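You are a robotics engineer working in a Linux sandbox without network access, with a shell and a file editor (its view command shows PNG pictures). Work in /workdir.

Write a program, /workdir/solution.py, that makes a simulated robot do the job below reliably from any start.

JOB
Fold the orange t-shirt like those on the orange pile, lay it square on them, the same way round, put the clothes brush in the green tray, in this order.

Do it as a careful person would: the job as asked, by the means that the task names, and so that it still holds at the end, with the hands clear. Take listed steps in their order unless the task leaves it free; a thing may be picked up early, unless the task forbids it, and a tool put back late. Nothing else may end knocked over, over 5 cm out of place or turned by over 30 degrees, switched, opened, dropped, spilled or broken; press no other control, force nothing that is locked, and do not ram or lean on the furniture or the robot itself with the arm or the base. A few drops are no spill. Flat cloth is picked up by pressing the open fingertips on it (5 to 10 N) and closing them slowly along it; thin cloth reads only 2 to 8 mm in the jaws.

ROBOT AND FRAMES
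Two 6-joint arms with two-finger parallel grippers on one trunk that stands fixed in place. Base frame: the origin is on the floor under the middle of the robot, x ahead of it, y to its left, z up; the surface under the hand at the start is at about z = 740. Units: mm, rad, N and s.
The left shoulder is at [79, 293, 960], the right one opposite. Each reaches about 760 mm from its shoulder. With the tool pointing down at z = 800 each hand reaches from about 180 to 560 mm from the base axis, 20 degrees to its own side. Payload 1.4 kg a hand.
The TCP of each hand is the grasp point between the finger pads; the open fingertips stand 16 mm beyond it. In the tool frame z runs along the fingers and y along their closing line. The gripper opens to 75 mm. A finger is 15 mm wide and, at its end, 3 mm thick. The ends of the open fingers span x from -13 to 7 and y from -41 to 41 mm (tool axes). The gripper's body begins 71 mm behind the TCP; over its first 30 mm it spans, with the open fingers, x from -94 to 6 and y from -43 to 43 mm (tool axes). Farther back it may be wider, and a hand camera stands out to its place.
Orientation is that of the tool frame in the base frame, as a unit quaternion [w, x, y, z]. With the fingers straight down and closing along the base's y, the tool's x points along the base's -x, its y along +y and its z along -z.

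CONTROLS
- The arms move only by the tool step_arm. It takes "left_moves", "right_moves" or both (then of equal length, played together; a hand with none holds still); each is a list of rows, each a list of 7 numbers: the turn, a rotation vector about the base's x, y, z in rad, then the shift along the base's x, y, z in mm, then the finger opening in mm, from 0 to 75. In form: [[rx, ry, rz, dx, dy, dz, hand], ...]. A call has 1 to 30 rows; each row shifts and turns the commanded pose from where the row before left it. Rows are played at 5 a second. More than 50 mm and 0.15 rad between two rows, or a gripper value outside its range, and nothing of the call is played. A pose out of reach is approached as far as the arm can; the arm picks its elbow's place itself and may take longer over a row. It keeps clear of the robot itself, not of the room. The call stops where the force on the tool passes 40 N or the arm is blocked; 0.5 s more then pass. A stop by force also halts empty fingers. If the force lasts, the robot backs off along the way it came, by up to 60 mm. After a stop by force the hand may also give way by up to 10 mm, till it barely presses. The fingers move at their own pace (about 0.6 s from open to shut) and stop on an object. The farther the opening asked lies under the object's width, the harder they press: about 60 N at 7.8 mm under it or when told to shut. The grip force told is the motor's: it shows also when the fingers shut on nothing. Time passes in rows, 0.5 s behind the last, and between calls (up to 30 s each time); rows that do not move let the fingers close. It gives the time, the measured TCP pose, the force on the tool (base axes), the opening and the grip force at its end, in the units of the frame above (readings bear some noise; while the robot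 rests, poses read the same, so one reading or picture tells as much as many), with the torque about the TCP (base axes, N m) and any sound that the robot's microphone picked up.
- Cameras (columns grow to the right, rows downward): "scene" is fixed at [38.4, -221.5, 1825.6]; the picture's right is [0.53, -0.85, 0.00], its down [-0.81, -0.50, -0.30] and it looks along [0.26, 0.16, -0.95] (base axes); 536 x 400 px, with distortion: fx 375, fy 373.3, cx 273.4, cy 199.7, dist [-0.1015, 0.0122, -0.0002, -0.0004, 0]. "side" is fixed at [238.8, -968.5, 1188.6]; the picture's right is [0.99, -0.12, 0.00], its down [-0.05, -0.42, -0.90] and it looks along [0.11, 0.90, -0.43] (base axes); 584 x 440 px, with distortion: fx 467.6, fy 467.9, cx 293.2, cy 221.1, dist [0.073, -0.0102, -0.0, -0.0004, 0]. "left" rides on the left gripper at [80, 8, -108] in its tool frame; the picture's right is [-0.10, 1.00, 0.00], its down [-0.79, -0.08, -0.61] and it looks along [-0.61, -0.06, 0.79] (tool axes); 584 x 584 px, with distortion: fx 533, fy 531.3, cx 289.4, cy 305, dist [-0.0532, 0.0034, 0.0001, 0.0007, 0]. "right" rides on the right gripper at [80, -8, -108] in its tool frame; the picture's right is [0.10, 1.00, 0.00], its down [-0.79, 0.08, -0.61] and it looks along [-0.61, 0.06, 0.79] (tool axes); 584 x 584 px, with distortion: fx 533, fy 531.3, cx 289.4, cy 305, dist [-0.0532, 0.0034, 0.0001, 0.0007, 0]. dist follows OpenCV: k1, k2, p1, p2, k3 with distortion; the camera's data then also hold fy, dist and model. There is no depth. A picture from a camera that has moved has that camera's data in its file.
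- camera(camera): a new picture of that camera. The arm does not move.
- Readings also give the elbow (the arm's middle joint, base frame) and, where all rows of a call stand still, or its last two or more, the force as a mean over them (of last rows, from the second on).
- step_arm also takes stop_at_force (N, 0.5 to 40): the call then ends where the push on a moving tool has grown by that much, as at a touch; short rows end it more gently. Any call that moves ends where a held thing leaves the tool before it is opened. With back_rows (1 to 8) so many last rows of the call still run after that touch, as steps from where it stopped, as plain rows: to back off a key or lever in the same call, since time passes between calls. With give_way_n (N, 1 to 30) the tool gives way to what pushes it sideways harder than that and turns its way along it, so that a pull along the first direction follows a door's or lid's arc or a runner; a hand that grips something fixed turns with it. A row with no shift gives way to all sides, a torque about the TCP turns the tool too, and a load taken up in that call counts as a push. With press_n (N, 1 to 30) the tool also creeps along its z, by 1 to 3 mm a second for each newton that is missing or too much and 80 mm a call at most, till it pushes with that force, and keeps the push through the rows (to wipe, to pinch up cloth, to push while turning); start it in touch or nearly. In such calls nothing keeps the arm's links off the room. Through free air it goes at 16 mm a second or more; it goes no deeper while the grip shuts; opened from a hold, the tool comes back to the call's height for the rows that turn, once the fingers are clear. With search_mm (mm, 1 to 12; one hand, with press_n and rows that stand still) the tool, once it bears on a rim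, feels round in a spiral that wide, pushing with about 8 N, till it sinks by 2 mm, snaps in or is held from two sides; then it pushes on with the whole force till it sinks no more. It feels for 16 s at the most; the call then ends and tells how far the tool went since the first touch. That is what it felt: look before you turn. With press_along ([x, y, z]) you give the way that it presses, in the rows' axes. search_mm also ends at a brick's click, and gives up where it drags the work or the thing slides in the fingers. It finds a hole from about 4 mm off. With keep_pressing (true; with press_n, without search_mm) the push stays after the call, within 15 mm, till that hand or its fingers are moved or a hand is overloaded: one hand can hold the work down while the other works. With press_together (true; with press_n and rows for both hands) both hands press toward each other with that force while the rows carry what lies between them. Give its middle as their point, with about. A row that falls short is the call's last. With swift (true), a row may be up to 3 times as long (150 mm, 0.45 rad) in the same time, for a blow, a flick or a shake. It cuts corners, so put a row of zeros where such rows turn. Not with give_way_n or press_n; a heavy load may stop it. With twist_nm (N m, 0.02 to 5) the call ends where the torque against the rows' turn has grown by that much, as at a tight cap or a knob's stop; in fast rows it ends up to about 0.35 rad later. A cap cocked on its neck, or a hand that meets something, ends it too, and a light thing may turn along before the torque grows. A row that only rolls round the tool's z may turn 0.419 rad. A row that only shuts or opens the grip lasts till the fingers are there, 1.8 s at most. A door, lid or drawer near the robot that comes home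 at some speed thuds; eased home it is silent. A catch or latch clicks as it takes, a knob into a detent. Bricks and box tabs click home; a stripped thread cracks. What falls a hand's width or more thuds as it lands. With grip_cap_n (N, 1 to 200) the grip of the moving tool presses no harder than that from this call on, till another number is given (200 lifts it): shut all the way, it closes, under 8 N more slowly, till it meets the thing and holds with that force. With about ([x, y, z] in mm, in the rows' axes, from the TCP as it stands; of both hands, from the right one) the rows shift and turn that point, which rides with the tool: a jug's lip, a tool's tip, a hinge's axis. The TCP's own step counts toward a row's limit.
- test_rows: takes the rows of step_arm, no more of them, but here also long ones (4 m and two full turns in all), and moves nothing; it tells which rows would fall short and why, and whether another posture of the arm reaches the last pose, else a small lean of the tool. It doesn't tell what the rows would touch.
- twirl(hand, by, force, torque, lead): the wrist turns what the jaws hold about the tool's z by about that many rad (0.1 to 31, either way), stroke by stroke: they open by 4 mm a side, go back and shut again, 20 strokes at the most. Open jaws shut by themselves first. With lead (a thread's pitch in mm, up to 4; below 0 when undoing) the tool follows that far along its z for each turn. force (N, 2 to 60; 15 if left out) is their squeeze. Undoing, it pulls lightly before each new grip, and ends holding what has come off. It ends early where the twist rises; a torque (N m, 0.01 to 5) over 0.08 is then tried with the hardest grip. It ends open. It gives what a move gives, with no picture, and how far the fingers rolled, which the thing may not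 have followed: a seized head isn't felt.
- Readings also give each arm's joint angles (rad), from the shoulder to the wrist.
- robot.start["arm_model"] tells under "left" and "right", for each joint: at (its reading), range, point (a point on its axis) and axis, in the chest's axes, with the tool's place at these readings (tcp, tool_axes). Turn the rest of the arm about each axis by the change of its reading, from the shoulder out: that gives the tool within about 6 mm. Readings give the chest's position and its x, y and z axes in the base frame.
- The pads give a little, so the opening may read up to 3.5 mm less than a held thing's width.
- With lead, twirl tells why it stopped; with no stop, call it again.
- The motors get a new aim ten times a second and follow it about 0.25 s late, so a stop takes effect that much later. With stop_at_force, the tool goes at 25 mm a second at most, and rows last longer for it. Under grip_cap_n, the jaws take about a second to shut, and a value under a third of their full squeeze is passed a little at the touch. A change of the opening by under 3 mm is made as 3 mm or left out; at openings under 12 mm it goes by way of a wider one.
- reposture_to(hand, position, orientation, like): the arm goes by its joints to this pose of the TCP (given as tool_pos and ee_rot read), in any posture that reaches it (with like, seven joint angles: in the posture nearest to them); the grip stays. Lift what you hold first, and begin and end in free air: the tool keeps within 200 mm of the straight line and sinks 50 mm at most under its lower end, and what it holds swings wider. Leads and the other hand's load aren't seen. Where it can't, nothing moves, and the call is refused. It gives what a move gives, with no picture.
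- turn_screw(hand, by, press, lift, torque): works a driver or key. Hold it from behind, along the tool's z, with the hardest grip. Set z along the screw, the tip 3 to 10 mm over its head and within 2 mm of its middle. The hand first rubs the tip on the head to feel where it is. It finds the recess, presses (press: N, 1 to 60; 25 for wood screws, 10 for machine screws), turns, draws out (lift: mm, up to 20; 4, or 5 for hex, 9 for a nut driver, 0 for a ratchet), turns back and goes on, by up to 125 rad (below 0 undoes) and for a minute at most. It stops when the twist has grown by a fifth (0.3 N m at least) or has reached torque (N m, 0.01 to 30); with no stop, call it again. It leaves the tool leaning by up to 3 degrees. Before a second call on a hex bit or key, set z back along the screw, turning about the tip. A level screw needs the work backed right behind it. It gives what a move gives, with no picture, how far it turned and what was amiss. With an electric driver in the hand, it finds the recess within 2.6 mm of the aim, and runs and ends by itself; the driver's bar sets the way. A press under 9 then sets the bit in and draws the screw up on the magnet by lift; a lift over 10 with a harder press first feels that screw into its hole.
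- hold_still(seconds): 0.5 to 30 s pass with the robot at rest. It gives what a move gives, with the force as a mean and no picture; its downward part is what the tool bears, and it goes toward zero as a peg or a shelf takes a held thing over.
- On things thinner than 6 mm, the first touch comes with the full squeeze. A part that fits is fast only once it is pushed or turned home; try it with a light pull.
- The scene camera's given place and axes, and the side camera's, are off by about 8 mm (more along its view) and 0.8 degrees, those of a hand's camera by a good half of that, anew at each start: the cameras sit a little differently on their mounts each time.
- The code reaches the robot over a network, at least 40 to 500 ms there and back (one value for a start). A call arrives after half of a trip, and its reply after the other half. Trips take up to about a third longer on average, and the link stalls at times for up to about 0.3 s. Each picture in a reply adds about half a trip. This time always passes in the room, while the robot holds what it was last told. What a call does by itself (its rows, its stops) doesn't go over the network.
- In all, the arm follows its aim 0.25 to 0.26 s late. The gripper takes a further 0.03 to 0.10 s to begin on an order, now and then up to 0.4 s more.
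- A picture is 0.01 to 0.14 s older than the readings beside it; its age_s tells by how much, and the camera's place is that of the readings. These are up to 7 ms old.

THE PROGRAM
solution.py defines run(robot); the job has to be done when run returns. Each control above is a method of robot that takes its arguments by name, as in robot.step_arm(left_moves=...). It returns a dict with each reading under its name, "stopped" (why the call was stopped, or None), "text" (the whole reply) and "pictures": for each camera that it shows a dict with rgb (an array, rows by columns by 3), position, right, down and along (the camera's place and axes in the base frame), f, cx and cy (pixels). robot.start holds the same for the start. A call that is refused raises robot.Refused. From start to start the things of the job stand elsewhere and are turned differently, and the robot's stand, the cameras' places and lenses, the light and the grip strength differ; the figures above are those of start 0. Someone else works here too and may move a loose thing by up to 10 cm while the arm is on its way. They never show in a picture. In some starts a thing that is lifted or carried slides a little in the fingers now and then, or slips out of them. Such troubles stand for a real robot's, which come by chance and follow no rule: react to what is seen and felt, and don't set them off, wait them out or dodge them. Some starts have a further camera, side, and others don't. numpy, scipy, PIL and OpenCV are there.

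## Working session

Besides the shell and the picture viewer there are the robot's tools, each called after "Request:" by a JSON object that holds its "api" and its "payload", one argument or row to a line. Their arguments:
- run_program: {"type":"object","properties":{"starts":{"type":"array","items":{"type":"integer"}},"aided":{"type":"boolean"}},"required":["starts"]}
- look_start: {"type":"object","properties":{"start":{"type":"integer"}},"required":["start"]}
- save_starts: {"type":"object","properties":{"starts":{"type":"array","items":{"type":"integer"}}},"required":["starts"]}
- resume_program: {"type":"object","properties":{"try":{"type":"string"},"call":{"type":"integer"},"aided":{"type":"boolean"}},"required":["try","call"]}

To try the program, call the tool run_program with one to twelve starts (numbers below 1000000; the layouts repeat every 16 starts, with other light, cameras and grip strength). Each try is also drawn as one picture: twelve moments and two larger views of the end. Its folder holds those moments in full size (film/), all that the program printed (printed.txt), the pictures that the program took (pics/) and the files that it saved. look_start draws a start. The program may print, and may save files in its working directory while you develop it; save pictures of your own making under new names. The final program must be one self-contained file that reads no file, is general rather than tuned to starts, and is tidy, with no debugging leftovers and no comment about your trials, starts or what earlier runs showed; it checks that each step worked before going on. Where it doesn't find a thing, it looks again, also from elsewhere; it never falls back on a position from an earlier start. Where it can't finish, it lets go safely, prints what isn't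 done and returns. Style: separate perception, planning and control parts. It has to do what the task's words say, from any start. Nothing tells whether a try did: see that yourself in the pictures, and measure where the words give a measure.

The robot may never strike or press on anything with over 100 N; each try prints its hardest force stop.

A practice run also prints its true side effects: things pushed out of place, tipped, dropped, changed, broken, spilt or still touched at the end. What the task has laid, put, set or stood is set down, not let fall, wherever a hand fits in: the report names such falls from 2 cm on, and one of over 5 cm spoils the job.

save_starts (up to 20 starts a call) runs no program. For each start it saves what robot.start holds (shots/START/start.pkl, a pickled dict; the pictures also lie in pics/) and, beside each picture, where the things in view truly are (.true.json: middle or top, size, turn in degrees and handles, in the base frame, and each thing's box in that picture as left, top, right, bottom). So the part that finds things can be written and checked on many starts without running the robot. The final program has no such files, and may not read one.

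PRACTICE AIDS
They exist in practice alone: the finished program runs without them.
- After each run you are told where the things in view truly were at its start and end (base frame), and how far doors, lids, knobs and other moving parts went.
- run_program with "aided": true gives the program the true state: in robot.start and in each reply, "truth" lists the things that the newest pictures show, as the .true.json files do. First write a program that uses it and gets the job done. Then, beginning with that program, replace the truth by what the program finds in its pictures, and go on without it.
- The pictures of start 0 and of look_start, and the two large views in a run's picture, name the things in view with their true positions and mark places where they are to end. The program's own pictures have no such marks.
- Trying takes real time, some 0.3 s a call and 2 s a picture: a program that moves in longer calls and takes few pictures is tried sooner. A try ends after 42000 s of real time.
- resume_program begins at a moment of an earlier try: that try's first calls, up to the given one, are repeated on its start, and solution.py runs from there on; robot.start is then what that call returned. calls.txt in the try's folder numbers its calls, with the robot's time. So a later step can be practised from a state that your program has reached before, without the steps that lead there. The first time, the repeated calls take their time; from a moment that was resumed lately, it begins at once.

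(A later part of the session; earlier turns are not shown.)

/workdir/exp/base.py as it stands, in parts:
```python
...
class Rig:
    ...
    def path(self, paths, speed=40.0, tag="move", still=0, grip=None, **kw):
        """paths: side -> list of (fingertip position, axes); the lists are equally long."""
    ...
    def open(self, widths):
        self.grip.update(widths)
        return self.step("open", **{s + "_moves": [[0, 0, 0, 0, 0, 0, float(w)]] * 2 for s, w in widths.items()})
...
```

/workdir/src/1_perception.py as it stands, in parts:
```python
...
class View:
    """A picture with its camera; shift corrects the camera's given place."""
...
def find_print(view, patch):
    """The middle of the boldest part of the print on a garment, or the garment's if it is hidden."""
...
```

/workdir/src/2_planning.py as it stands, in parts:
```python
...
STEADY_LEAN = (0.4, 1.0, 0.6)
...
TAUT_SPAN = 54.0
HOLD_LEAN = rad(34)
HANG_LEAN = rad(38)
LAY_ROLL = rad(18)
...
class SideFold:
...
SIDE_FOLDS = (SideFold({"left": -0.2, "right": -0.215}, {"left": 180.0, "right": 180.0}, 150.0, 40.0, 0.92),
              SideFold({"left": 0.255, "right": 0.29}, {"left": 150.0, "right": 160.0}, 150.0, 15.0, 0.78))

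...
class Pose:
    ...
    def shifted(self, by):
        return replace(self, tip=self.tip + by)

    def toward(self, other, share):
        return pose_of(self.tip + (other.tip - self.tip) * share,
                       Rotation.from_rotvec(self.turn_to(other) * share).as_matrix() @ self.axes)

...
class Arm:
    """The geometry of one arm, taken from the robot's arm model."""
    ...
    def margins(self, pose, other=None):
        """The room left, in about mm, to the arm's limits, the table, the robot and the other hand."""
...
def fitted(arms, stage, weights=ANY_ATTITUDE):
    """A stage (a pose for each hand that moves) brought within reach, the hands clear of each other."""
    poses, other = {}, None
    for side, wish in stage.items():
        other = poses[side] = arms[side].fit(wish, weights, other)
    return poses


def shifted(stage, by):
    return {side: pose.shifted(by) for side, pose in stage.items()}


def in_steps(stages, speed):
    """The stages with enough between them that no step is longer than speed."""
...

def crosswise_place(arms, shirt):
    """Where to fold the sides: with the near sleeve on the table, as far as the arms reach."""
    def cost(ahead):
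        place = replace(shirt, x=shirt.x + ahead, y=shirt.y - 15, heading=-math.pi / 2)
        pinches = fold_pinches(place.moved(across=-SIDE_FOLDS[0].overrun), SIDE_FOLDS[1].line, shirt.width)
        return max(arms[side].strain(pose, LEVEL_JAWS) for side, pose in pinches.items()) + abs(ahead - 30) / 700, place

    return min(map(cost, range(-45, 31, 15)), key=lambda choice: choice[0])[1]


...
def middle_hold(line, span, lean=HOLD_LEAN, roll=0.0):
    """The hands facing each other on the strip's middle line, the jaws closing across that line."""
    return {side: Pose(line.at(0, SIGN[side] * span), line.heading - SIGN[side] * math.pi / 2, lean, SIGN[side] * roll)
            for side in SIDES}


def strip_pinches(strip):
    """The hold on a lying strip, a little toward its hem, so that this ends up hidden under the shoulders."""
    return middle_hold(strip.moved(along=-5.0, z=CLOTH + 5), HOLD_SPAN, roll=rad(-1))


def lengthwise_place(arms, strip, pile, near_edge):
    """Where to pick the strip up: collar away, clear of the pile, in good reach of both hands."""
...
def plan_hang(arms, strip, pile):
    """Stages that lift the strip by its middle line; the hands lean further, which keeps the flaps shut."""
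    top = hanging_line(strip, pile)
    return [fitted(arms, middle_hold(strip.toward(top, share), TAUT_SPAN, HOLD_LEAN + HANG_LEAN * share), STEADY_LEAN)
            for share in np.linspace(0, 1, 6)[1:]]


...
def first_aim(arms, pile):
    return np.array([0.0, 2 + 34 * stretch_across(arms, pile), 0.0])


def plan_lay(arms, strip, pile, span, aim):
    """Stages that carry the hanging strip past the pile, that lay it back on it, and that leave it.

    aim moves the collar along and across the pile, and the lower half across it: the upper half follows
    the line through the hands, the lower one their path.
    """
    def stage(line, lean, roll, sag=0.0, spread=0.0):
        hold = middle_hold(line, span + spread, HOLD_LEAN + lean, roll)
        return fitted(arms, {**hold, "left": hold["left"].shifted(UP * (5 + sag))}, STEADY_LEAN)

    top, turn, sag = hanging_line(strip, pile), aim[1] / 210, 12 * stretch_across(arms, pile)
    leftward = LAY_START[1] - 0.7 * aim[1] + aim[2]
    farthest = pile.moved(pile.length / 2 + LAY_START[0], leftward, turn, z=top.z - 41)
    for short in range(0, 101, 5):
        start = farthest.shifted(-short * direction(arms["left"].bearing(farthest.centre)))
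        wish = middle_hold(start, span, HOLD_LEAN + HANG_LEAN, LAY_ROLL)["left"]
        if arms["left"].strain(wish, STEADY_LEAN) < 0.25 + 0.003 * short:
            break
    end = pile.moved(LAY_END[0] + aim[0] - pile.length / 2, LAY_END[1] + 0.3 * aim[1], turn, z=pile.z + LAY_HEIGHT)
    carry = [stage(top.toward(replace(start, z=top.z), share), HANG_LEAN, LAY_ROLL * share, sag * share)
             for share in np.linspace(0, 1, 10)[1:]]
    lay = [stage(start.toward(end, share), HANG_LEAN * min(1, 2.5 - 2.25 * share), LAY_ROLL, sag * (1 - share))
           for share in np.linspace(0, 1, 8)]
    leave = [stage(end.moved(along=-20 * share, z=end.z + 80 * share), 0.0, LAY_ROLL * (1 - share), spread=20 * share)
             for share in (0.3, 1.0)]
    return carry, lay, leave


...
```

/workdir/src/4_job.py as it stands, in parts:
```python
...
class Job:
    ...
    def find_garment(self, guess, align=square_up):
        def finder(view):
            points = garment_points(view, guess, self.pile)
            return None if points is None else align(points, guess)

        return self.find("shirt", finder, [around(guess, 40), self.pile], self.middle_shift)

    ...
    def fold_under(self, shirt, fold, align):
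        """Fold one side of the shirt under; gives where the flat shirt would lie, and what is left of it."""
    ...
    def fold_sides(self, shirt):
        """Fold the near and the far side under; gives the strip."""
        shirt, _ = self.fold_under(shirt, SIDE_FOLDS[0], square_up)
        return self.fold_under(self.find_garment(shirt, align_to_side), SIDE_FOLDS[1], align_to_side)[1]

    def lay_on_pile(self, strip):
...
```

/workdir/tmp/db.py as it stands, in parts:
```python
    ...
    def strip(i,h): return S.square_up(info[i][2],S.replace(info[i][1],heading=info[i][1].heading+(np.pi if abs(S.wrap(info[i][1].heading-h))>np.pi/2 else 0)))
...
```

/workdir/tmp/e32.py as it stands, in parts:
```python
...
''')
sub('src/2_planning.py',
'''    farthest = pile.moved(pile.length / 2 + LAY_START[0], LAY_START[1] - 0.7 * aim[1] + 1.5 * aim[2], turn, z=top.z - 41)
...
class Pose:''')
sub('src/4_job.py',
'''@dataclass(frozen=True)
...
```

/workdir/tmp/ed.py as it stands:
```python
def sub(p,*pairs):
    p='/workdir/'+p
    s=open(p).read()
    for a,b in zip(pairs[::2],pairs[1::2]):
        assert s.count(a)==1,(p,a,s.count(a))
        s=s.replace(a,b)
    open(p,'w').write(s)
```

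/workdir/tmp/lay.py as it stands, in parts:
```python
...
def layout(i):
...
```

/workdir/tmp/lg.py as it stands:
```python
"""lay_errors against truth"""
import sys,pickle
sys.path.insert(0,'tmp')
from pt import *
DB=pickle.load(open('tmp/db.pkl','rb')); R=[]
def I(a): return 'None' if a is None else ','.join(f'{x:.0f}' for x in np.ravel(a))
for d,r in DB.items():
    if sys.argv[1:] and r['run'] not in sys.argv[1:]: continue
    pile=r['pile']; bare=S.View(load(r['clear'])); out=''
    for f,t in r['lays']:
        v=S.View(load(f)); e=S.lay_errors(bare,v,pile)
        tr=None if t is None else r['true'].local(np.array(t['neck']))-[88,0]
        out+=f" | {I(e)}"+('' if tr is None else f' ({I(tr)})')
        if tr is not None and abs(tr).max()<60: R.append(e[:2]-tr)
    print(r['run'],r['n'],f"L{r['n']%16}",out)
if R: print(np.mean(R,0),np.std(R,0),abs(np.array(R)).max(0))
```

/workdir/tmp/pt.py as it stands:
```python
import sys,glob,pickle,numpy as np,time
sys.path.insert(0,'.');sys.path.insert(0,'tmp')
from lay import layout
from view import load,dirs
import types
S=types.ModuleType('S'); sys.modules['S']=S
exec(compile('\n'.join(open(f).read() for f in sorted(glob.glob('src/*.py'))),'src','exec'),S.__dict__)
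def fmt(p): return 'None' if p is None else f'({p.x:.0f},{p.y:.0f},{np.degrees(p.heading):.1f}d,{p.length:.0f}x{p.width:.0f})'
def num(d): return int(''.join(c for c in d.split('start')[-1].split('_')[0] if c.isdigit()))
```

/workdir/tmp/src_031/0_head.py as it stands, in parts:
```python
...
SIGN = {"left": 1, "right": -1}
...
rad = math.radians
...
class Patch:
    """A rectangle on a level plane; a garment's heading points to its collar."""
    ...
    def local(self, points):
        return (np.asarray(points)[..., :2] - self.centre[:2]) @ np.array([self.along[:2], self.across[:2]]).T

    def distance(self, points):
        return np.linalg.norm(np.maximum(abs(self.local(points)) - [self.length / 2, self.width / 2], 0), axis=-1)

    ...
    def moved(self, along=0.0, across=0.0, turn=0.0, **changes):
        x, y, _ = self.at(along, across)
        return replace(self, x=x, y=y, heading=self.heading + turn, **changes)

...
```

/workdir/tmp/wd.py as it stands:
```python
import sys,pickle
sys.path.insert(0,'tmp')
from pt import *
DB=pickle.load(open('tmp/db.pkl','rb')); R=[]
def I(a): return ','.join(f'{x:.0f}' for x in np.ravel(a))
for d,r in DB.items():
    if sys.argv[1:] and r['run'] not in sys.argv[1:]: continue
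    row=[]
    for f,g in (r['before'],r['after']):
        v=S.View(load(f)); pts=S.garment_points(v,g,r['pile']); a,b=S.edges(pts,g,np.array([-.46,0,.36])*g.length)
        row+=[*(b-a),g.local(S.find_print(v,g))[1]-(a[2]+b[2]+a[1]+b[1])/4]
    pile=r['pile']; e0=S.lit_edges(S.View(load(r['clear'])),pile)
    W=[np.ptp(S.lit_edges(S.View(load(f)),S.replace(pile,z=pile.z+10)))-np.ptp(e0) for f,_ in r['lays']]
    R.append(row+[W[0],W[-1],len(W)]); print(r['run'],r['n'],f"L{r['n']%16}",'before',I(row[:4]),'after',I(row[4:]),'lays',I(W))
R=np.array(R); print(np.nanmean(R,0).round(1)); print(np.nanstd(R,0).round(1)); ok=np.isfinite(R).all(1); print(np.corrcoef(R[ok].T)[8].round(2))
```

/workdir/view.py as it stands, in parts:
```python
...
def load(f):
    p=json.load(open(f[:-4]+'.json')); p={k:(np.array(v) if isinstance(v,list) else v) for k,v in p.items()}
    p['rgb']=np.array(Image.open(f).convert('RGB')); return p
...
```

```bash
cd /workdir && cat > tmp/cf.py <<'EOF'
"""true hem/cuff corners in the strip before/after the slide and on the pile"""
import sys,pickle,re,ast
sys.path.insert(0,'tmp')
from pt import *
DB=pickle.load(open('tmp/db.pkl','rb')); FL=pickle.load(open('tmp/flare.pkl','rb')); rows=[]
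def I(a): return ','.join(f'{x:4.0f}' for x in np.ravel(a))
for d,r in DB.items():
    if r['lays'][0][1] is None or (sys.argv[1:] and r['run'] not in sys.argv[1:]): continue
    L=open(d+'/log.txt').read().split('\n'); T={}
    for i,l in enumerate(L):
        if 'camera scene' in l and L[i+1].startswith('{'):
            k='before' if 'find_garment<fold_under' in l else 'after' if 'find_garment<slide' in l else None
            if k: T[k]=ast.literal_eval(L[i+1])
    out=[]
    for k in ('before','after'):
        t=T[k]; c=np.array(t['corners'])[:,:2]; n=np.array(t['neck'][:2]); m=c.mean(0); h=np.arctan2(*(n-m)[::-1]); P=S.Patch(*n,h,0,0)
        out.append(P.local(np.array(t['own_corners'])))
    t=r['lays'][0][1]; P=S.Patch(*t['neck'][:2],r['true'].heading,0,0); out.append(P.local(np.array(t['own_corners'])))
    c=r['true'].local(np.array(t['neck']))[1]
    if abs(c)>60: continue
    rows.append((FL[d][0],f"{r['run']} {r['n']} L{r['n']%16:<2} c{c:4.0f} fl {I(FL[d])} |"+' |'.join(f" hem {I(o[:2,1])} cuff {I(o[2:,1])}" for o in out)+f' along {I(out[2][2:,0])}'))
for _,s in sorted(rows,reverse=True): print(s)
EOF
python3 tmp/cf.py
```

```text
030 134 L6  c  34 fl  117,  80 | hem   31, -41 cuff   18, -60 | hem   33, -48 cuff   25, -56 | hem   15, -83 cuff  -27, -42 along  -53, -38
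029 118 L6  c  27 fl  108,  98 | hem   24, -35 cuff   36, -56 | hem   18, -45 cuff   41, -53 | hem   26, -72 cuff    4, -32 along  -53, -38
031 149 L5  c  17 fl  107,  90 | hem   15, -25 cuff   50, -47 | hem   13,  -9 cuff   45, -47 | hem   28, -63 cuff   -9, -41 along  -16, -40
031 195 L3  c  26 fl  102,  89 | hem   13, -26 cuff   50, -44 | hem   18, -34 cuff   55, -39 | hem   13, -69 cuff   -6, -60 along  -44, -46
030 137 L9  c  21 fl   98,  75 | hem   32,  -4 cuff   39, -44 | hem   24, -13 cuff   38, -43 | hem   -1, -46 cuff    9, -70 along  -36, -69
029 117 L5  c  18 fl   90,  92 | hem   53, -15 cuff   46, -49 | hem   51, -13 cuff   50, -43 | hem    7, -40 cuff   10, -41 along  -26, -42
030 163 L3  c   9 fl   90,  96 | hem   16,  -9 cuff   56, -56 | hem   15, -23 cuff   60, -49 | hem   25, -26 cuff   23, -39 along  -38, -28
031 137 L9  c   4 fl   89,  69 | hem   31,  -6 cuff   38, -70 | hem   41, -15 cuff   41, -63 | hem   48, -32 cuff   -8, -71 along  -41, -71
031 115 L3  c  14 fl   88,  81 | hem   22, -43 cuff   38, -41 | hem   22, -74 cuff   42, -38 | hem   29, -57 cuff   15, -39 along  -56, -48
030 133 L5  c  12 fl   88,  90 | hem   29, -26 cuff   46, -38 | hem   40, -36 cuff   47, -36 | hem   14, -24 cuff   -0, -36 along  -54, -46
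030 123 L11 c  -8 fl   88,  90 | hem   21, -16 cuff   56, -44 | hem   28, -21 cuff   58, -42 | hem   26, -44 cuff   30, -42 along  -38, -59
031 133 L5  c  -8 fl   86,  99 | hem   24, -14 cuff   45, -35 | hem   37, -11 cuff   48, -30 | hem   54, -33 cuff    3, -32 along  -55, -46
031 134 L6  c  16 fl   86,  76 | hem   26, -25 cuff   43, -53 | hem   30, -31 cuff   39, -50 | hem   17, -49 cuff   24, -63 along  -73, -64
029 108 L12 c  -1 fl   86,  96 | hem   35, -11 cuff   42, -48 | hem   43, -19 cuff   45, -45 | hem   20, -28 cuff   18, -25 along  -56, -48
031 163 L3  c   2 fl   84,  94 | hem   13, -22 cuff   43, -47 | hem   18, -28 cuff   50, -40 | hem   34, -43 cuff   21, -47 along  -43, -45
030 147 L3  c  -1 fl   83,  99 | hem   22, -12 cuff   58, -36 | hem   28, -17 cuff   59, -31 | hem   53, -12 cuff   31, -37 along  -41, -48
029 104 L8  c  11 fl   81,  98 | hem   21,  -9 cuff   58, -37 | hem   18, -15 cuff   56, -37 | hem   32, -50 cuff    9, -33 along  -60, -43
031 126 L14 c -21 fl   80, 105 | hem   18, -28 cuff   53, -38 | hem   26, -31 cuff   56, -34 | hem   18, -35 cuff   49, -34 along  -48, -60
029 121 L9  c  13 fl   80,  96 | hem   14, -26 cuff   50, -15 | hem   23, -39 cuff   57,  -8 | hem   22, -30 cuff   19, -30 along  -46, -62
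030 179 L3  c  -4 fl   80,  86 | hem   26, -12 cuff   50, -55 | hem   39, -25 cuff   52, -52 | hem   32, -19 cuff   31, -63 along  -50, -57
029 107 L11 c  -7 fl   78,  90 | hem    4, -22 cuff   43, -53 | hem   19, -27 cuff   38, -51 | hem   47, -31 cuff   46, -47 along  -58, -58
031 132 L4  c  -8 fl   77, 120 | hem   23, -27 cuff   59, -36 | hem   44, -43 cuff   61, -33 | hem   51, -40 cuff   33,  11 along  -44, -20
030 136 L8  c  -8 fl   76,  99 | hem   12, -21 cuff   61, -43 | hem   16, -24 cuff   60, -41 | hem   23, -46 cuff   -5, -30 along  -56, -35
029 135 L7  c  -9 fl   76,  81 | hem   11, -37 cuff   64, -50 | hem   11, -39 cuff   69, -43 | hem   57, -48 cuff   65, -40 along  -68, -58
031 167 L7  c -20 fl   76, 112 | hem   -0, -25 cuff   66, -19 | hem   -8, -36 cuff   65, -17 | hem   51, -18 cuff   44,  -9 along  -54, -27
031 135 L7  c -13 fl   75, 104 | hem   11, -40 cuff   55, -37 | hem   19, -46 cuff   56, -35 | hem   64, -72 cuff   43, -16 along  -61, -33
029 119 L7  c -16 fl   74,  90 | hem    9, -23 cuff   62, -48 | hem    5, -34 cuff   65, -44 | hem   66, -15 cuff   68, -37 along  -71, -53
030 131 L3  c  -9 fl   72,  96 | hem   -9, -35 cuff   39, -47 | hem    1, -39 cuff   39, -46 | hem   42, -16 cuff   52, -35 along  -54, -35
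029 151 L7  c  -5 fl   71, 102 | hem   -1, -34 cuff   61, -25 | hem    1, -49 cuff   59, -20 | hem   49, -16 cuff   55, -24 along  -55, -45
030 167 L7  c -19 fl   71, 113 | hem   29, -30 cuff   54, -23 | hem   30, -33 cuff   55, -23 | hem   68,  -3 cuff   54,  -7 along  -46, -32
030 115 L3  c -13 fl   62, 108 | hem   -7, -38 cuff   51, -39 | hem    6, -50 cuff   58, -33 | hem   48, -12 cuff   38, -21 along  -65, -40
```

```bash
cd /workdir/tmp && python3 - <<'EOF'
from ed import sub
sub('src/2_planning.py',
'HANG_LEAN = rad(38)','HANG_LEAN = rad(50)',
'''    return [fitted(arms, middle_hold(strip.toward(top, share), TAUT_SPAN, HOLD_LEAN + HANG_LEAN * share), STEADY_LEAN)
            for share in np.linspace(0, 1, 6)[1:]]
''','''    leans = {share: HOLD_LEAN + HANG_LEAN * min(1, share / 0.6) for share in np.linspace(0, 1, 6)[1:]}
    return [fitted(arms, middle_hold(strip.toward(top, share), TAUT_SPAN, lean), STEADY_LEAN)
            for share, lean in leans.items()]
''',
'HANG_LEAN * min(1, 2.5 - 2.25 * share), LAY_ROLL','min(HANG_LEAN, rad(95 - 85 * share)), LAY_ROLL',
'SideFold({"left": 0.255, "right": 0.29}','SideFold({"left": 0.255, "right": 0.275}',
'''def crosswise_place(''','''def follow_print(fold, shirt, logo):
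    """A side fold whose line keeps its distance from the print, if the shirt lies a little bent."""
    bend = np.clip(shirt.local(logo)[1] / shirt.width, -0.02, 0.05)
    return replace(fold, line={**fold.line, "right": fold.line["right"] + bend})


def crosswise_place(''')
sub('src/4_job.py',
'''        return self.fold_under(self.find_garment(shirt, align_to_side), SIDE_FOLDS[1], align_to_side)[1]
''','''        shirt = self.find_garment(shirt, align_to_side)
        fold = follow_print(SIDE_FOLDS[1], shirt, find_print(View(self.scene, self.middle_shift), shirt))
        return self.fold_under(shirt, fold, align_to_side)[1]
''')
EOF
cd .. && cat mk2.py && python3 mk2.py exp/dbg.py && python3 tmp/t_plan.py 2>&1 | tail -20 | cut -c1-220
```

```text
import sys,glob,pickle
src='\n\n'.join(open(f).read() for f in sorted(glob.glob('src/*.py')))
if sys.argv[1:]:
    ids={tuple(int(round(x*10)) for x in pickle.load(open(d+'/start.pkl','rb'))['pictures']['scene']['position']):int(d[6:]) for d in glob.glob('shots/*')}
    src+="\n\nIDS="+repr(ids)+"\n"+'\n'.join(open(f).read() for f in sys.argv[1:])
compile(src,'solution.py','exec')
open('solution.py','w').write(src)
```

```bash
cd /workdir && cat > tmp/hl.py <<'EOF'
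import sys,pickle
sys.path.insert(0,'tmp')
from pt import *
def I(a): return ','.join(f'{x:.0f}' for x in np.ravel(a))
for n in range(16):
    st=pickle.load(open(f'shots/{n}/start.pkl','rb')); chest=np.array(st['chest position'],float)
    arms={s:S.Arm(st['arm_model'][s],chest) for s in S.SIDES}
    x,y,_=layout(n)['orange shop t-shirt']['centre']; pl=layout(n)['folded orange t-shirt']
    pile=S.Patch(*pl['centre'][:2],np.radians(pl['yaw']+90),199,180,778.0)
    strip=S.lengthwise_place(arms,S.Patch(x+15,y-15,-np.pi/2,400,150),pile,x-199).moved(turn=-0.1)
    hang=S.plan_hang(arms,strip,pile); carry,lay,leave=S.plan_lay(arms,strip,pile,52,S.first_aim(arms,pile))
    first=S.fitted(arms,S.shifted(S.strip_pinches(strip),S.UP*15),S.LEVEL_JAWS)
    steps=S.in_steps([first]+hang+carry+lay+leave,15)
    m=min(arms[s].margins(g[s]).min() for g in steps for s in S.SIDES)
    B=np.array([g['right'].balls for g in steps]); low=B[...,2]-S.HAND_RADII
    d=np.hypot(pile.distance(B),np.maximum(B[...,2]-781,0))-S.HAND_RADII
    print(n,f'margin {m:.0f} pile gap hang {d[:18].min():.0f} lowest in lay {low[-25:].min():.0f}',' '.join(f'{s[0]}{k}[{I(np.degrees(hang[k][s].attitude)-[np.degrees(strip.heading)-S.SIGN[s]*90,0,0])}]' for k in (0,2,4) for s in S.SIDES))
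EOF
python3 tmp/hl.py
```

```text
0 margin 6 pile gap hang 46 lowest in lay 799 l0[-0,51,0] r0[-0,51,-0] l2[15,83,-0] r2[-0,84,-0] l4[17,82,0] r4[-0,84,-0]
1 margin 6 pile gap hang 15 lowest in lay 792 l0[4,50,2] r0[-0,51,-0] l2[19,82,0] r2[-0,84,-0] l4[21,83,1] r4[-0,84,-0]
2 margin 6 pile gap hang 25 lowest in lay 791 l0[-0,51,0] r0[-0,51,-0] l2[19,82,-0] r2[-0,84,-0] l4[21,82,0] r4[-0,84,-0]
3 margin 7 pile gap hang 14 lowest in lay 785 l0[8,50,4] r0[0,51,-0] l2[23,83,1] r2[0,84,-0] l4[25,82,0] r4[0,84,-0]
4 margin 5 pile gap hang 39 lowest in lay 791 l0[-0,51,0] r0[-0,51,-0] l2[0,84,0] r2[-0,84,-0] l4[0,84,0] r4[-0,84,-0]
5 margin 7 pile gap hang 40 lowest in lay 795 l0[-0,51,0] r0[-0,51,-0] l2[15,83,-0] r2[-0,84,-0] l4[17,83,0] r4[-0,84,-0]
6 margin 7 pile gap hang 13 lowest in lay 786 l0[-0,51,0] r0[-0,51,-0] l2[3,84,-0] r2[-0,84,-0] l4[5,83,-2] r4[-0,84,-0]
7 margin 6 pile gap hang 22 lowest in lay 789 l0[9,50,-1] r0[-0,51,-0] l2[31,81,0] r2[-0,84,-0] l4[32,80,0] r4[-0,84,-0]
8 margin 6 pile gap hang 41 lowest in lay 799 l0[-0,51,0] r0[-0,51,-0] l2[15,83,0] r2[-0,84,-0] l4[17,83,1] r4[-0,84,-0]
9 margin 7 pile gap hang 23 lowest in lay 788 l0[7,50,3] r0[0,51,-0] l2[19,82,0] r2[0,84,-0] l4[21,82,0] r4[0,84,-0]
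10 margin 7 pile gap hang 51 lowest in lay 790 l0[4,50,2] r0[-0,51,-0] l2[18,82,0] r2[-0,84,-0] l4[20,83,1] r4[-0,84,-0]
11 margin 5 pile gap hang 13 lowest in lay 787 l0[7,51,0] r0[-0,51,-0] l2[24,82,0] r2[-0,84,-0] l4[27,82,0] r4[-0,84,-0]
12 margin 7 pile gap hang 56 lowest in lay 791 l0[4,50,2] r0[-0,51,-0] l2[18,82,0] r2[-0,84,-0] l4[21,83,1] r4[-0,84,-0]
13 margin 6 pile gap hang 16 lowest in lay 787 l0[3,50,-0] r0[-0,51,-0] l2[24,82,-0] r2[-0,84,-0] l4[26,82,0] r4[-0,84,-0]
14 margin 6 pile gap hang 20 lowest in lay 791 l0[5,50,-0] r0[-0,51,-0] l2[26,82,0] r2[-0,84,-0] l4[27,81,0] r4[-0,84,-0]
15 margin 7 pile gap hang 63 lowest in lay 794 l0[-0,51,0] r0[-0,51,-0] l2[13,83,0] r2[-0,84,-0] l4[15,83,0] r4[-0,84,-0]
```

Request:
{"api": "run_program", "payload": {
  "starts": [227,228,229,230,231,233,236,237,238,245,246,247],
  "aided": true
}}

```text
start 227: the program ran to its end; ended at 275 s after 113 calls; force stops 0; side effects: none; picture: runs/034_start227/film.png
truly, at the start (base frame, mm): orange shop t-shirt middle [562.0, 185.0, 742.0], its own corners (two of the hem, then the upper outer ends) [[772.0, 41.0, 742.0], [762.0, 342.0, 743.0], [453.0, 411.0, 743.0], [469.0, -49.0, 743.0]], the middle of its top edge [382.0, 179.0, 742.0], 100% lying open; clothes brush middle [480.0, 567.0, 755.0], turned -38.0 degrees; green tray top [505.0, -345.0, 744.0], turned -90.0 degrees; folded orange t-shirt middle [496.0, -166.0, 770.0], turned -86.0 degrees; folded orange t-shirt middle [503.0, -171.0, 750.0], turned -88.0 degrees; green tray middle [505.0, -345.0, 750.0], turned -90.0 degrees
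truly, at the end (base frame, mm): orange shop t-shirt middle [485.0, -162.0, 796.0], its own corners (two of the hem, then the upper outer ends) [[541.0, -125.0, 787.0], [573.0, -168.0, 792.0], [524.0, -131.0, 785.0], [534.0, -172.0, 800.0]], the middle of its top edge [584.0, -145.0, 782.0], 27% lying open; clothes brush middle [504.0, -339.0, 759.0], turned -84.0 degrees; green tray top [505.0, -345.0, 744.0], turned -90.0 degrees; green tray middle [505.0, -345.0, 750.0], turned -90.0 degrees; folded orange t-shirt middle [496.0, -166.0, 770.0], turned -86.0 degrees; folded orange t-shirt middle [503.0, -171.0, 750.0], turned -88.0 degrees

start 228: the program ran to its end; ended at 283 s after 125 calls; force stops 0; side effects: none; picture: runs/034_start228/film.png
truly, at the start (base frame, mm): orange shop t-shirt middle [562.0, -15.0, 742.0], its own corners (two of the hem, then the upper outer ends) [[772.0, -159.0, 742.0], [762.0, 142.0, 743.0], [453.0, 211.0, 743.0], [469.0, -249.0, 743.0]], the middle of its top edge [382.0, -21.0, 742.0], 100% lying open; clothes brush middle [419.0, 388.0, 755.0], turned -3.0 degrees; green tray top [505.0, -545.0, 744.0], turned -90.0 degrees; folded orange t-shirt middle [478.0, -362.0, 770.0], turned -85.0 degrees; folded orange t-shirt middle [485.0, -367.0, 750.0], turned -88.0 degrees
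truly, at the end (base frame, mm): orange shop t-shirt middle [473.0, -364.0, 795.0], its own corners (two of the hem, then the upper outer ends) [[542.0, -340.0, 790.0], [560.0, -415.0, 789.0], [513.0, -324.0, 795.0], [537.0, -391.0, 802.0]], the middle of its top edge [566.0, -373.0, 782.0], 27% lying open; clothes brush middle [503.0, -546.0, 759.0], turned -92.0 degrees; green tray top [505.0, -545.0, 744.0], turned -90.0 degrees; folded orange t-shirt middle [478.0, -362.0, 770.0], turned -85.0 degrees; folded orange t-shirt middle [485.0, -367.0, 750.0], turned -88.0 degrees; green tray middle [505.0, -545.0, 750.0], turned -90.0 degrees

start 229: the program ran to its end; ended at 266 s after 119 calls; force stops 0; side effects: none; picture: runs/034_start229/film.png
truly, at the start (base frame, mm): orange shop t-shirt middle [462.0, 35.0, 742.0], its own corners (two of the hem, then the upper outer ends) [[672.0, -109.0, 742.0], [662.0, 192.0, 743.0], [353.0, 261.0, 743.0], [369.0, -199.0, 743.0]], the middle of its top edge [282.0, 29.0, 742.0], 100% lying open; clothes brush middle [415.0, 429.0, 755.0], turned -62.0 degrees; green tray top [405.0, -495.0, 744.0], turned -90.0 degrees; folded orange t-shirt middle [384.0, -318.0, 770.0], turned -87.0 degrees; folded orange t-shirt middle [391.0, -324.0, 750.0], turned -90.0 degrees; green tray middle [405.0, -495.0, 750.0], turned -90.0 degrees
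truly, at the end (base frame, mm): orange shop t-shirt middle [365.0, -319.0, 794.0], its own corners (two of the hem, then the upper outer ends) [[438.0, -296.0, 796.0], [455.0, -378.0, 785.0], [415.0, -306.0, 786.0], [407.0, -342.0, 792.0]], the middle of its top edge [463.0, -296.0, 787.0], 29% lying open; clothes brush middle [403.0, -496.0, 759.0], turned -91.0 degrees; green tray top [405.0, -495.0, 744.0], turned -90.0 degrees; green tray middle [405.0, -495.0, 750.0], turned -90.0 degrees; folded orange t-shirt middle [384.0, -318.0, 770.0], turned -87.0 degrees; folded orange t-shirt middle [391.0, -324.0, 750.0], turned -90.0 degrees

start 230: the program ran to its end; ended at 274 s after 124 calls; force stops 0; side effects: none; picture: runs/034_start230/film.png
truly, at the start (base frame, mm): orange shop t-shirt middle [562.0, 85.0, 742.0], its own corners (two of the hem, then the upper outer ends) [[772.0, -59.0, 742.0], [762.0, 242.0, 743.0], [453.0, 311.0, 743.0], [469.0, -149.0, 743.0]], the middle of its top edge [382.0, 79.0, 742.0], 100% lying open; clothes brush middle [483.0, 399.0, 755.0], turned 127.0 degrees; green tray top [505.0, -445.0, 744.0], turned -90.0 degrees; folded orange t-shirt middle [495.0, -268.0, 770.0], turned -98.0 degrees; folded orange t-shirt middle [498.0, -275.0, 750.0], turned -100.0 degrees
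truly, at the end (base frame, mm): orange shop t-shirt middle [485.0, -266.0, 795.0], its own corners (two of the hem, then the upper outer ends) [[579.0, -228.0, 785.0], [552.0, -310.0, 800.0], [545.0, -289.0, 794.0], [519.0, -308.0, 801.0]], the middle of its top edge [578.0, -277.0, 782.0], 30% lying open; clothes brush middle [507.0, -442.0, 759.0], turned 95.0 degrees; green tray top [505.0, -445.0, 744.0], turned -90.0 degrees; folded orange t-shirt middle [494.0, -268.0, 770.0], turned -98.0 degrees; folded orange t-shirt middle [498.0, -275.0, 750.0], turned -100.0 degrees; green tray middle [505.0, -445.0, 750.0], turned -90.0 degrees

start 231: the program ran to its end; ended at 270 s after 119 calls; force stops 0; side effects: none; picture: runs/034_start231/film.png
truly, at the start (base frame, mm): orange shop t-shirt middle [462.0, 185.0, 742.0], its own corners (two of the hem, then the upper outer ends) [[672.0, 41.0, 742.0], [662.0, 342.0, 743.0], [353.0, 411.0, 743.0], [369.0, -49.0, 743.0]], the middle of its top edge [282.0, 179.0, 742.0], 100% lying open; clothes brush middle [413.0, 521.0, 755.0], turned 136.0 degrees; green tray top [405.0, -345.0, 744.0], turned -90.0 degrees; folded orange t-shirt middle [382.0, -177.0, 770.0], turned -83.0 degrees; folded orange t-shirt middle [389.0, -180.0, 750.0], turned -85.0 degrees; green tray middle [405.0, -345.0, 750.0], turned -90.0 degrees
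truly, at the end (base frame, mm): orange shop t-shirt middle [367.0, -185.0, 797.0], its own corners (two of the hem, then the upper outer ends) [[436.0, -144.0, 795.0], [465.0, -218.0, 786.0], [402.0, -134.0, 796.0], [429.0, -215.0, 802.0]], the middle of its top edge [460.0, -170.0, 783.0], 26% lying open; clothes brush middle [401.0, -344.0, 759.0], turned 89.0 degrees; green tray top [405.0, -345.0, 744.0], turned -90.0 degrees; green tray middle [405.0, -345.0, 750.0], turned -90.0 degrees; folded orange t-shirt middle [382.0, -177.0, 770.0], turned -83.0 degrees; folded orange t-shirt middle [389.0, -180.0, 750.0], turned -85.0 degrees; crushed cardboard box middle [234.0, -800.0, 870.0], turned 0.0 degrees

start 233: the program ran to its end; ended at 272 s after 120 calls; force stops 0; side effects: none; picture: runs/034_start233/film.png
truly, at the start (base frame, mm): orange shop t-shirt middle [562.0, 135.0, 742.0], its own corners (two of the hem, then the upper outer ends) [[772.0, -9.0, 742.0], [762.0, 292.0, 743.0], [453.0, 361.0, 743.0], [469.0, -99.0, 743.0]], the middle of its top edge [382.0, 129.0, 742.0], 100% lying open; clothes brush middle [456.0, 459.0, 755.0], turned 80.0 degrees; green tray top [505.0, -395.0, 744.0], turned -90.0 degrees; folded orange t-shirt middle [454.0, -214.0, 770.0], turned -87.0 degrees; folded orange t-shirt middle [461.0, -221.0, 750.0], turned -89.0 degrees
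truly, at the end (base frame, mm): orange shop t-shirt middle [440.0, -215.0, 794.0], its own corners (two of the hem, then the upper outer ends) [[513.0, -173.0, 788.0], [535.0, -255.0, 786.0], [488.0, -194.0, 786.0], [484.0, -262.0, 795.0]], the middle of its top edge [540.0, -205.0, 783.0], 26% lying open; clothes brush middle [504.0, -394.0, 759.0], turned 94.0 degrees; green tray top [505.0, -395.0, 744.0], turned -90.0 degrees; folded orange t-shirt middle [454.0, -215.0, 770.0], turned -87.0 degrees; folded orange t-shirt middle [461.0, -221.0, 750.0], turned -89.0 degrees; green tray middle [505.0, -395.0, 750.0], turned -90.0 degrees

start 236: the program ran to its end; ended at 358 s after 134 calls; force stops 0; side effects: none; picture: runs/034_start236/film.png
truly, at the start (base frame, mm): orange shop t-shirt middle [512.0, 35.0, 742.0], its own corners (two of the hem, then the upper outer ends) [[722.0, -109.0, 742.0], [712.0, 192.0, 743.0], [403.0, 261.0, 743.0], [419.0, -199.0, 743.0]], the middle of its top edge [332.0, 29.0, 742.0], 100% lying open; clothes brush middle [461.0, 353.0, 755.0], turned -67.0 degrees; green tray top [455.0, -495.0, 744.0], turned -90.0 degrees; folded orange t-shirt middle [438.0, -321.0, 770.0], turned -89.0 degrees; folded orange t-shirt middle [445.0, -327.0, 750.0], turned -91.0 degrees; green tray middle [455.0, -495.0, 750.0], turned -90.0 degrees
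truly, at the end (base frame, mm): orange shop t-shirt middle [427.0, -321.0, 794.0], its own corners (two of the hem, then the upper outer ends) [[504.0, -312.0, 794.0], [525.0, -387.0, 789.0], [455.0, -271.0, 792.0], [465.0, -366.0, 794.0]], the middle of its top edge [520.0, -325.0, 785.0], 26% lying open; clothes brush middle [451.0, -495.0, 759.0], turned -95.0 degrees; green tray top [455.0, -495.0, 744.0], turned -90.0 degrees; green tray middle [455.0, -495.0, 750.0], turned -90.0 degrees; folded orange t-shirt middle [438.0, -321.0, 770.0], turned -89.0 degrees; folded orange t-shirt middle [445.0, -327.0, 750.0], turned -91.0 degrees

start 237: the program ran to its end; ended at 337 s after 127 calls; force stops 0; side effects: none; picture: runs/034_start237/film.png
truly, at the start (base frame, mm): orange shop t-shirt middle [462.0, 135.0, 742.0], its own corners (two of the hem, then the upper outer ends) [[672.0, -9.0, 742.0], [662.0, 292.0, 743.0], [353.0, 361.0, 743.0], [369.0, -99.0, 743.0]], the middle of its top edge [282.0, 129.0, 742.0], 100% lying open; clothes brush middle [435.0, 542.0, 755.0], turned -17.0 degrees; green tray top [405.0, -395.0, 744.0], turned -90.0 degrees; folded orange t-shirt middle [388.0, -221.0, 770.0], turned -89.0 degrees; folded orange t-shirt middle [395.0, -227.0, 750.0], turned -91.0 degrees
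truly, at the end (base frame, mm): orange shop t-shirt middle [384.0, -229.0, 793.0], its own corners (two of the hem, then the upper outer ends) [[480.0, -167.0, 781.0], [468.0, -316.0, 780.0], [437.0, -212.0, 786.0], [428.0, -265.0, 792.0]], the middle of its top edge [479.0, -218.0, 782.0], 29% lying open; clothes brush middle [406.0, -395.0, 759.0], turned -90.0 degrees; green tray top [405.0, -395.0, 744.0], turned -90.0 degrees; green tray middle [405.0, -395.0, 750.0], turned -90.0 degrees; folded orange t-shirt middle [388.0, -221.0, 770.0], turned -89.0 degrees; folded orange t-shirt middle [395.0, -227.0, 750.0], turned -91.0 degrees; crushed cardboard box middle [234.0, -850.0, 870.0], turned 0.0 degrees

start 238: the program ran to its end; ended at 279 s after 117 calls; force stops 0; side effects: none; picture: runs/034_start238/film.png
truly, at the start (base frame, mm): orange shop t-shirt middle [412.0, 135.0, 742.0], its own corners (two of the hem, then the upper outer ends) [[622.0, -9.0, 742.0], [612.0, 292.0, 743.0], [303.0, 361.0, 743.0], [319.0, -99.0, 743.0]], the middle of its top edge [232.0, 129.0, 742.0], 100% lying open; clothes brush middle [256.0, 396.0, 755.0], turned -179.0 degrees; green tray top [355.0, -395.0, 744.0], turned -90.0 degrees; folded orange t-shirt middle [338.0, -214.0, 770.0], turned -83.0 degrees; folded orange t-shirt middle [345.0, -216.0, 750.0], turned -85.0 degrees; green tray middle [355.0, -395.0, 750.0], turned -90.0 degrees
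truly, at the end (base frame, mm): orange shop t-shirt middle [326.0, -212.0, 796.0], its own corners (two of the hem, then the upper outer ends) [[396.0, -173.0, 788.0], [424.0, -216.0, 791.0], [350.0, -185.0, 797.0], [385.0, -245.0, 798.0]], the middle of its top edge [427.0, -213.0, 792.0], 28% lying open; clothes brush middle [354.0, -395.0, 759.0], turned 90.0 degrees; green tray top [355.0, -395.0, 744.0], turned -90.0 degrees; green tray middle [355.0, -395.0, 750.0], turned -90.0 degrees; crushed cardboard box middle [184.0, -850.0, 870.0], turned 0.0 degrees; folded orange t-shirt middle [338.0, -214.0, 770.0], turned -83.0 degrees; folded orange t-shirt middle [345.0, -216.0, 750.0], turned -85.0 degrees

start 245: the program ran to its end; ended at 301 s after 121 calls; force stops 0; side effects: none; picture: runs/034_start245/film.png
truly, at the start (base frame, mm): orange shop t-shirt middle [462.0, 35.0, 742.0], its own corners (two of the hem, then the upper outer ends) [[672.0, -109.0, 742.0], [662.0, 192.0, 743.0], [353.0, 261.0, 743.0], [369.0, -199.0, 743.0]], the middle of its top edge [282.0, 29.0, 742.0], 100% lying open; clothes brush middle [415.0, 429.0, 755.0], turned -62.0 degrees; green tray top [405.0, -495.0, 744.0], turned -90.0 degrees; folded orange t-shirt middle [384.0, -318.0, 770.0], turned -87.0 degrees; folded orange t-shirt middle [391.0, -324.0, 750.0], turned -90.0 degrees; green tray middle [405.0, -495.0, 750.0], turned -90.0 degrees
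truly, at the end (base frame, mm): orange shop t-shirt middle [376.0, -328.0, 795.0], its own corners (two of the hem, then the upper outer ends) [[443.0, -315.0, 788.0], [472.0, -361.0, 788.0], [417.0, -294.0, 796.0], [425.0, -365.0, 797.0]], the middle of its top edge [471.0, -313.0, 782.0], 27% lying open; clothes brush middle [404.0, -496.0, 759.0], turned -91.0 degrees; green tray top [405.0, -495.0, 744.0], turned -90.0 degrees; green tray middle [405.0, -495.0, 750.0], turned -90.0 degrees; folded orange t-shirt middle [384.0, -318.0, 770.0], turned -87.0 degrees; folded orange t-shirt middle [391.0, -324.0, 750.0], turned -90.0 degrees

start 246: the program ran to its end; ended at 327 s after 140 calls; force stops 0; side effects: none; picture: runs/034_start246/film.png
truly, at the start (base frame, mm): orange shop t-shirt middle [562.0, 85.0, 742.0], its own corners (two of the hem, then the upper outer ends) [[772.0, -59.0, 742.0], [762.0, 242.0, 743.0], [453.0, 311.0, 743.0], [469.0, -149.0, 743.0]], the middle of its top edge [382.0, 79.0, 742.0], 100% lying open; clothes brush middle [483.0, 399.0, 755.0], turned 127.0 degrees; green tray top [505.0, -445.0, 744.0], turned -90.0 degrees; folded orange t-shirt middle [495.0, -268.0, 770.0], turned -98.0 degrees; folded orange t-shirt middle [498.0, -275.0, 750.0], turned -100.0 degrees; green tray middle [505.0, -445.0, 750.0], turned -90.0 degrees
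truly, at the end (base frame, mm): orange shop t-shirt middle [479.0, -257.0, 799.0], its own corners (two of the hem, then the upper outer ends) [[557.0, -208.0, 782.0], [539.0, -279.0, 784.0], [531.0, -243.0, 782.0], [528.0, -280.0, 794.0]], the middle of its top edge [583.0, -246.0, 784.0], 27% lying open; clothes brush middle [508.0, -443.0, 759.0], turned 95.0 degrees; green tray top [505.0, -445.0, 744.0], turned -90.0 degrees; green tray middle [505.0, -445.0, 750.0], turned -90.0 degrees; folded orange t-shirt middle [494.0, -268.0, 770.0], turned -98.0 degrees; folded orange t-shirt middle [498.0, -275.0, 750.0], turned -100.0 degrees

start 247: the program ran to its end; ended at 287 s after 124 calls; force stops 0; side effects: none; picture: runs/034_start247/film.png
truly, at the start (base frame, mm): orange shop t-shirt middle [462.0, 185.0, 742.0], its own corners (two of the hem, then the upper outer ends) [[672.0, 41.0, 742.0], [662.0, 342.0, 743.0], [353.0, 411.0, 743.0], [369.0, -49.0, 743.0]], the middle of its top edge [282.0, 179.0, 742.0], 100% lying open; clothes brush middle [413.0, 521.0, 755.0], turned 136.0 degrees; green tray top [405.0, -345.0, 744.0], turned -90.0 degrees; folded orange t-shirt middle [382.0, -177.0, 770.0], turned -83.0 degrees; folded orange t-shirt middle [389.0, -180.0, 750.0], turned -85.0 degrees; green tray middle [405.0, -345.0, 750.0], turned -90.0 degrees
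truly, at the end (base frame, mm): orange shop t-shirt middle [376.0, -183.0, 795.0], its own corners (two of the hem, then the upper outer ends) [[441.0, -112.0, 785.0], [483.0, -218.0, 789.0], [438.0, -148.0, 786.0], [425.0, -217.0, 795.0]], the middle of its top edge [467.0, -164.0, 784.0], 28% lying open; clothes brush middle [399.0, -346.0, 759.0], turned 89.0 degrees; green tray top [405.0, -345.0, 744.0], turned -90.0 degrees; green tray middle [405.0, -345.0, 750.0], turned -90.0 degrees; folded orange t-shirt middle [382.0, -177.0, 770.0], turned -83.0 degrees; folded orange t-shirt middle [389.0, -180.0, 750.0], turned -85.0 degrees
```

```bash
cd /workdir && python3 tmp/db.py 034; python3 tmp/cf.py 034 2>&1 | tail -3 ; python3 tmp/rf.py 034 029 030 031 032 033 >/dev/null; python3 tmp/cf.py 034; python3 tmp/hw.py 034; python3 tmp/wd.py 034; python3 tmp/lg.py 034; python3 tmp/fin.py 034 | cut -d' ' -f1,2,15- | sed 's/.*\(^[0-9]* L[0-9]*\).*|/\1/'
```

```text
70
    rows.append((FL[d][0],f"{r['run']} {r['n']} L{r['n']%16:<2} c{c:4.0f} fl {I(FL[d])} |"+' |'.join(f" hem {I(o[:2,1])} cuff {I(o[2:,1])}" for o in out)+f' along {I(out[2][2:,0])}'))
                 ~~^^^
KeyError: 'runs/034_start227'
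034 230 L6  c  39 fl  117,  84 | hem   29, -21 cuff   17, -62 | hem   34, -26 cuff   20, -62 | hem   21, -77 cuff  -34, -55 along  -26, -44
034 246 L6  c  50 fl  114,  83 | hem   13, -24 cuff   56, -48 | hem   21, -27 cuff   56, -45 | hem  -12, -90 cuff  -15, -69 along  -39, -47
034 237 L13 c  11 fl  108,  78 | hem   27, -18 cuff   59, -61 | hem   19, -27 cuff   61, -57 | hem   27,-119 cuff    8, -60 along  -45, -56
034 229 L5  c  14 fl  102,  92 | hem   21, -35 cuff   41, -29 | hem   20, -29 cuff   43, -28 | hem    3, -78 cuff   -4, -40 along  -47, -58
034 245 L5  c  20 fl   98,  80 | hem   12, -27 cuff   46, -34 | hem    4, -10 cuff   46, -33 | hem   -7, -44 cuff   17, -58 along  -53, -46
034 247 L7  c  -2 fl   95,  88 | hem   29, -17 cuff   47, -32 | hem   30, -19 cuff   47, -27 | hem   53, -68 cuff   20, -50 along  -31, -52
034 236 L12 c  -4 fl   84,  87 | hem   23, -41 cuff   57, -45 | hem   25, -47 cuff   63, -39 | hem   13, -63 cuff   54, -41 along  -65, -57
034 233 L9  c  -4 fl   82,  89 | hem    9, -20 cuff   25, -38 | hem   18, -28 cuff   28, -34 | hem   33, -47 cuff   18, -53 along  -40, -63
034 231 L7  c  -3 fl   81,  91 | hem   23, -12 cuff   48, -61 | hem   26, -15 cuff   48, -59 | hem   28, -48 cuff   43, -41 along  -53, -37
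034 228 L4  c -20 fl   77, 105 | hem   13, -21 cuff   61, -38 | hem   21, -33 cuff   64, -34 | hem   36, -40 cuff   55, -14 along  -46, -29
034 227 L3  c  14 fl   75,  92 | hem   21, -34 cuff   35, -23 | hem   41, -52 cuff   37, -20 | hem   24, -21 cuff   19, -23 along  -60, -54
034 238 L14 c -26 fl   71, 110 | hem   19, -35 cuff   58, -48 | hem   36, -48 cuff   63, -43 | hem   55, -15 cuff   38, -34 along  -68, -60
034 227 L3 fold1 -125,174,109 logo 30 | strip hem 138 sh 78,76 | slid 174 76,78 | pile 75,92
034 228 L4 fold1 52,61,64 logo -0 | strip hem 148 sh 78,90 | slid 168 86,84 | pile 77,105
034 229 L5 fold1 50,57,55 logo 6 | strip hem 140 sh 78,90 | slid 138 78,90 | pile 102,92
034 245 L5 fold1 89,10,116 logo -40 | strip hem 152 sh 78,82 | slid 140 78,82 | pile 98,80
034 230 L6 fold1 60,55,51 logo 6 | strip hem 150 sh 90,74 | slid 164 90,74 | pile 117,84
034 246 L6 fold1 53,60,58 logo 4 | strip hem 152 sh 70,72 | slid 160 70,70 | pile 114,83
034 231 L7 fold1 56,53,53 logo 4 | strip hem 148 sh 68,80 | slid 152 74,76 | pile 81,91
034 247 L7 fold1 58,59,57 logo 6 | strip hem 150 sh 74,78 | slid 156 76,76 | pile 95,88
034 233 L9 fold1 52,51,46 logo 10 | strip hem 144 sh 62,78 | slid 166 66,72 | pile 82,89
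034 237 L13 fold1 64,68,67 logo 0 | strip hem 158 sh 76,76 | slid 162 84,72 | pile 108,78
034 238 L14 fold1 77,-12,104 logo -36 | strip hem 154 sh 78,78 | slid 176 88,70 | pile 71,110
[ 44.  58.  71.  -1. 149.  75.  79. 160.  79.  77.  93.  90.]
[54.6 43.7 24.4 19.1  5.7  6.8  5.6 11.8  7.2  6.  15.7  9.4]
[[-0.05  0.03  0.27 -0.15  0.1   1.    0.06  0.04  0.84  0.26  0.31  0.04]
 [ 0.16 -0.16 -0.03 -0.15 -0.35  0.06  1.   -0.42  0.15  0.87 -0.32  0.43]
 [ 0.33 -0.07 -0.38  0.07  0.33  0.31 -0.32 -0.43  0.05 -0.07  1.   -0.76]
 [-0.07 -0.17  0.15 -0.16 -0.19  0.04  0.43  0.47  0.33  0.12 -0.76  1.  ]]
034 227 L3 before 138,156,154,0 after 174,154,154,-2 lays 2
034 228 L4 before 148,152,168,-5 after 168,144,170,-3 lays 9
034 229 L5 before 142,152,168,-3 after 140,146,168,-4 lays 22
034 230 L6 before 150,158,164,9 after 164,156,164,8 lays 32,21
034 231 L7 before 148,144,148,-5 after 154,142,150,-2 lays 1
034 233 L9 before 144,140,140,-7 after 164,140,138,-5 lays 0,1
034 236 L12 before 162,152,152,-3 after 172,144,156,0 lays 2
034 237 L13 before 158,154,152,2 after 162,148,156,3 lays 14,24,28,32
034 238 L14 before 154,148,156,1 after 176,140,158,6 lays 12,3,3
034 245 L5 before 152,148,160,-1 after 140,144,160,-1 lays 6,9
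034 246 L6 before 152,138,142,0 after 160,140,140,-0 lays 25,13,1
034 247 L7 before 152,148,152,-1 after 154,144,152,-2 lays 18,13,18
[150.  149.2 154.7  -1.  160.7 145.2 155.5  -0.2  11.9  10.1   2. ]
[ 6.4  5.9  8.7  4.1 11.4  5.   9.4  3.7 10.1 10.1  1. ]
[ 0.07  0.16  0.32  0.67 -0.24  0.28  0.24  0.47  1.    0.56  0.38]
034 227 L3  | 8,6,-0 (2,14)
034 228 L4  | 3,-15,-4 (-3,-20)
034 229 L5  | -9,15,-6 (-9,14)
034 230 L6  | 2,39,-5 (-5,39) | -2,-2,-14 (-7,2)
034 231 L7  | -6,-4,-3 (-10,-3)
034 233 L9  | 6,-6,-16 (1,-4) | 0,9,-11 (-3,5)
034 236 L12  | -6,-3,-10 (-6,-4)
034 237 L13  | -14,8,-17 (-11,11) | -3,9,-21 (1,2) | -2,2,-17 (2,0) | 0,3,-16 (3,1)
034 238 L14  | 0,-24,1 (0,-26) | 0,-8,5 (-0,-9) | 0,-6,3 (0,-10)
034 245 L5  | -10,21,-1 (-14,20) | -2,-2,-7 (-3,2)
034 246 L6  | 10,48,1 (7,50) | -2,20,-10 (-2,24) | -2,18,-2 (-6,34)
034 247 L7  | -14,-2,-16 (-17,-2) | 0,2,-13 (-2,2) | 2,-2,-8 (-2,3)
[ 1.75926793 -0.77529327] [3.04797022 4.56276069] [ 6.46028062 15.75478419]
227 L3 edges far,near,left,right [ 9. -3.  8. -2.] size 12,10 turn 11 124
228 L4 edges far,near,left,right [ 8.  2. -1. -9.] size 6,8 turn -1 139
229 L5 edges far,near,left,right [ -2. -10.  12.  -9.] size 8,21 turn 5 139
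230 L6 edges far,near,left,right [ -1.  -9.   3. -17.] size 8,20 turn 0 138
231 L7 edges far,near,left,right [ -6. -16.  -0.  -5.] size 10,5 turn 0 132
233 L9 edges far,near,left,right [  0. -16.  -7.  -5.] size 16,-2 turn 1 132
236 L12 edges far,near,left,right [ 1.  3. -6. -9.] size -2,3 turn -3 150
237 L13 edges far,near,left,right [  3.   0.   8. -27.] size 3,35 turn -0 142
238 L14 edges far,near,left,right [3. 3. 3. 1.] size 0,2 turn 0 131
245 L5 edges far,near,left,right [  7.  -3.  -3. -12.] size 10,9 turn -2 132
246 L6 edges far,near,left,right [ -2. -10.   9.   4.] size 8,5 turn 9 153
247 L7 edges far,near,left,right [  1. -11.   4. -13.] size 12,17 turn -3 139
```

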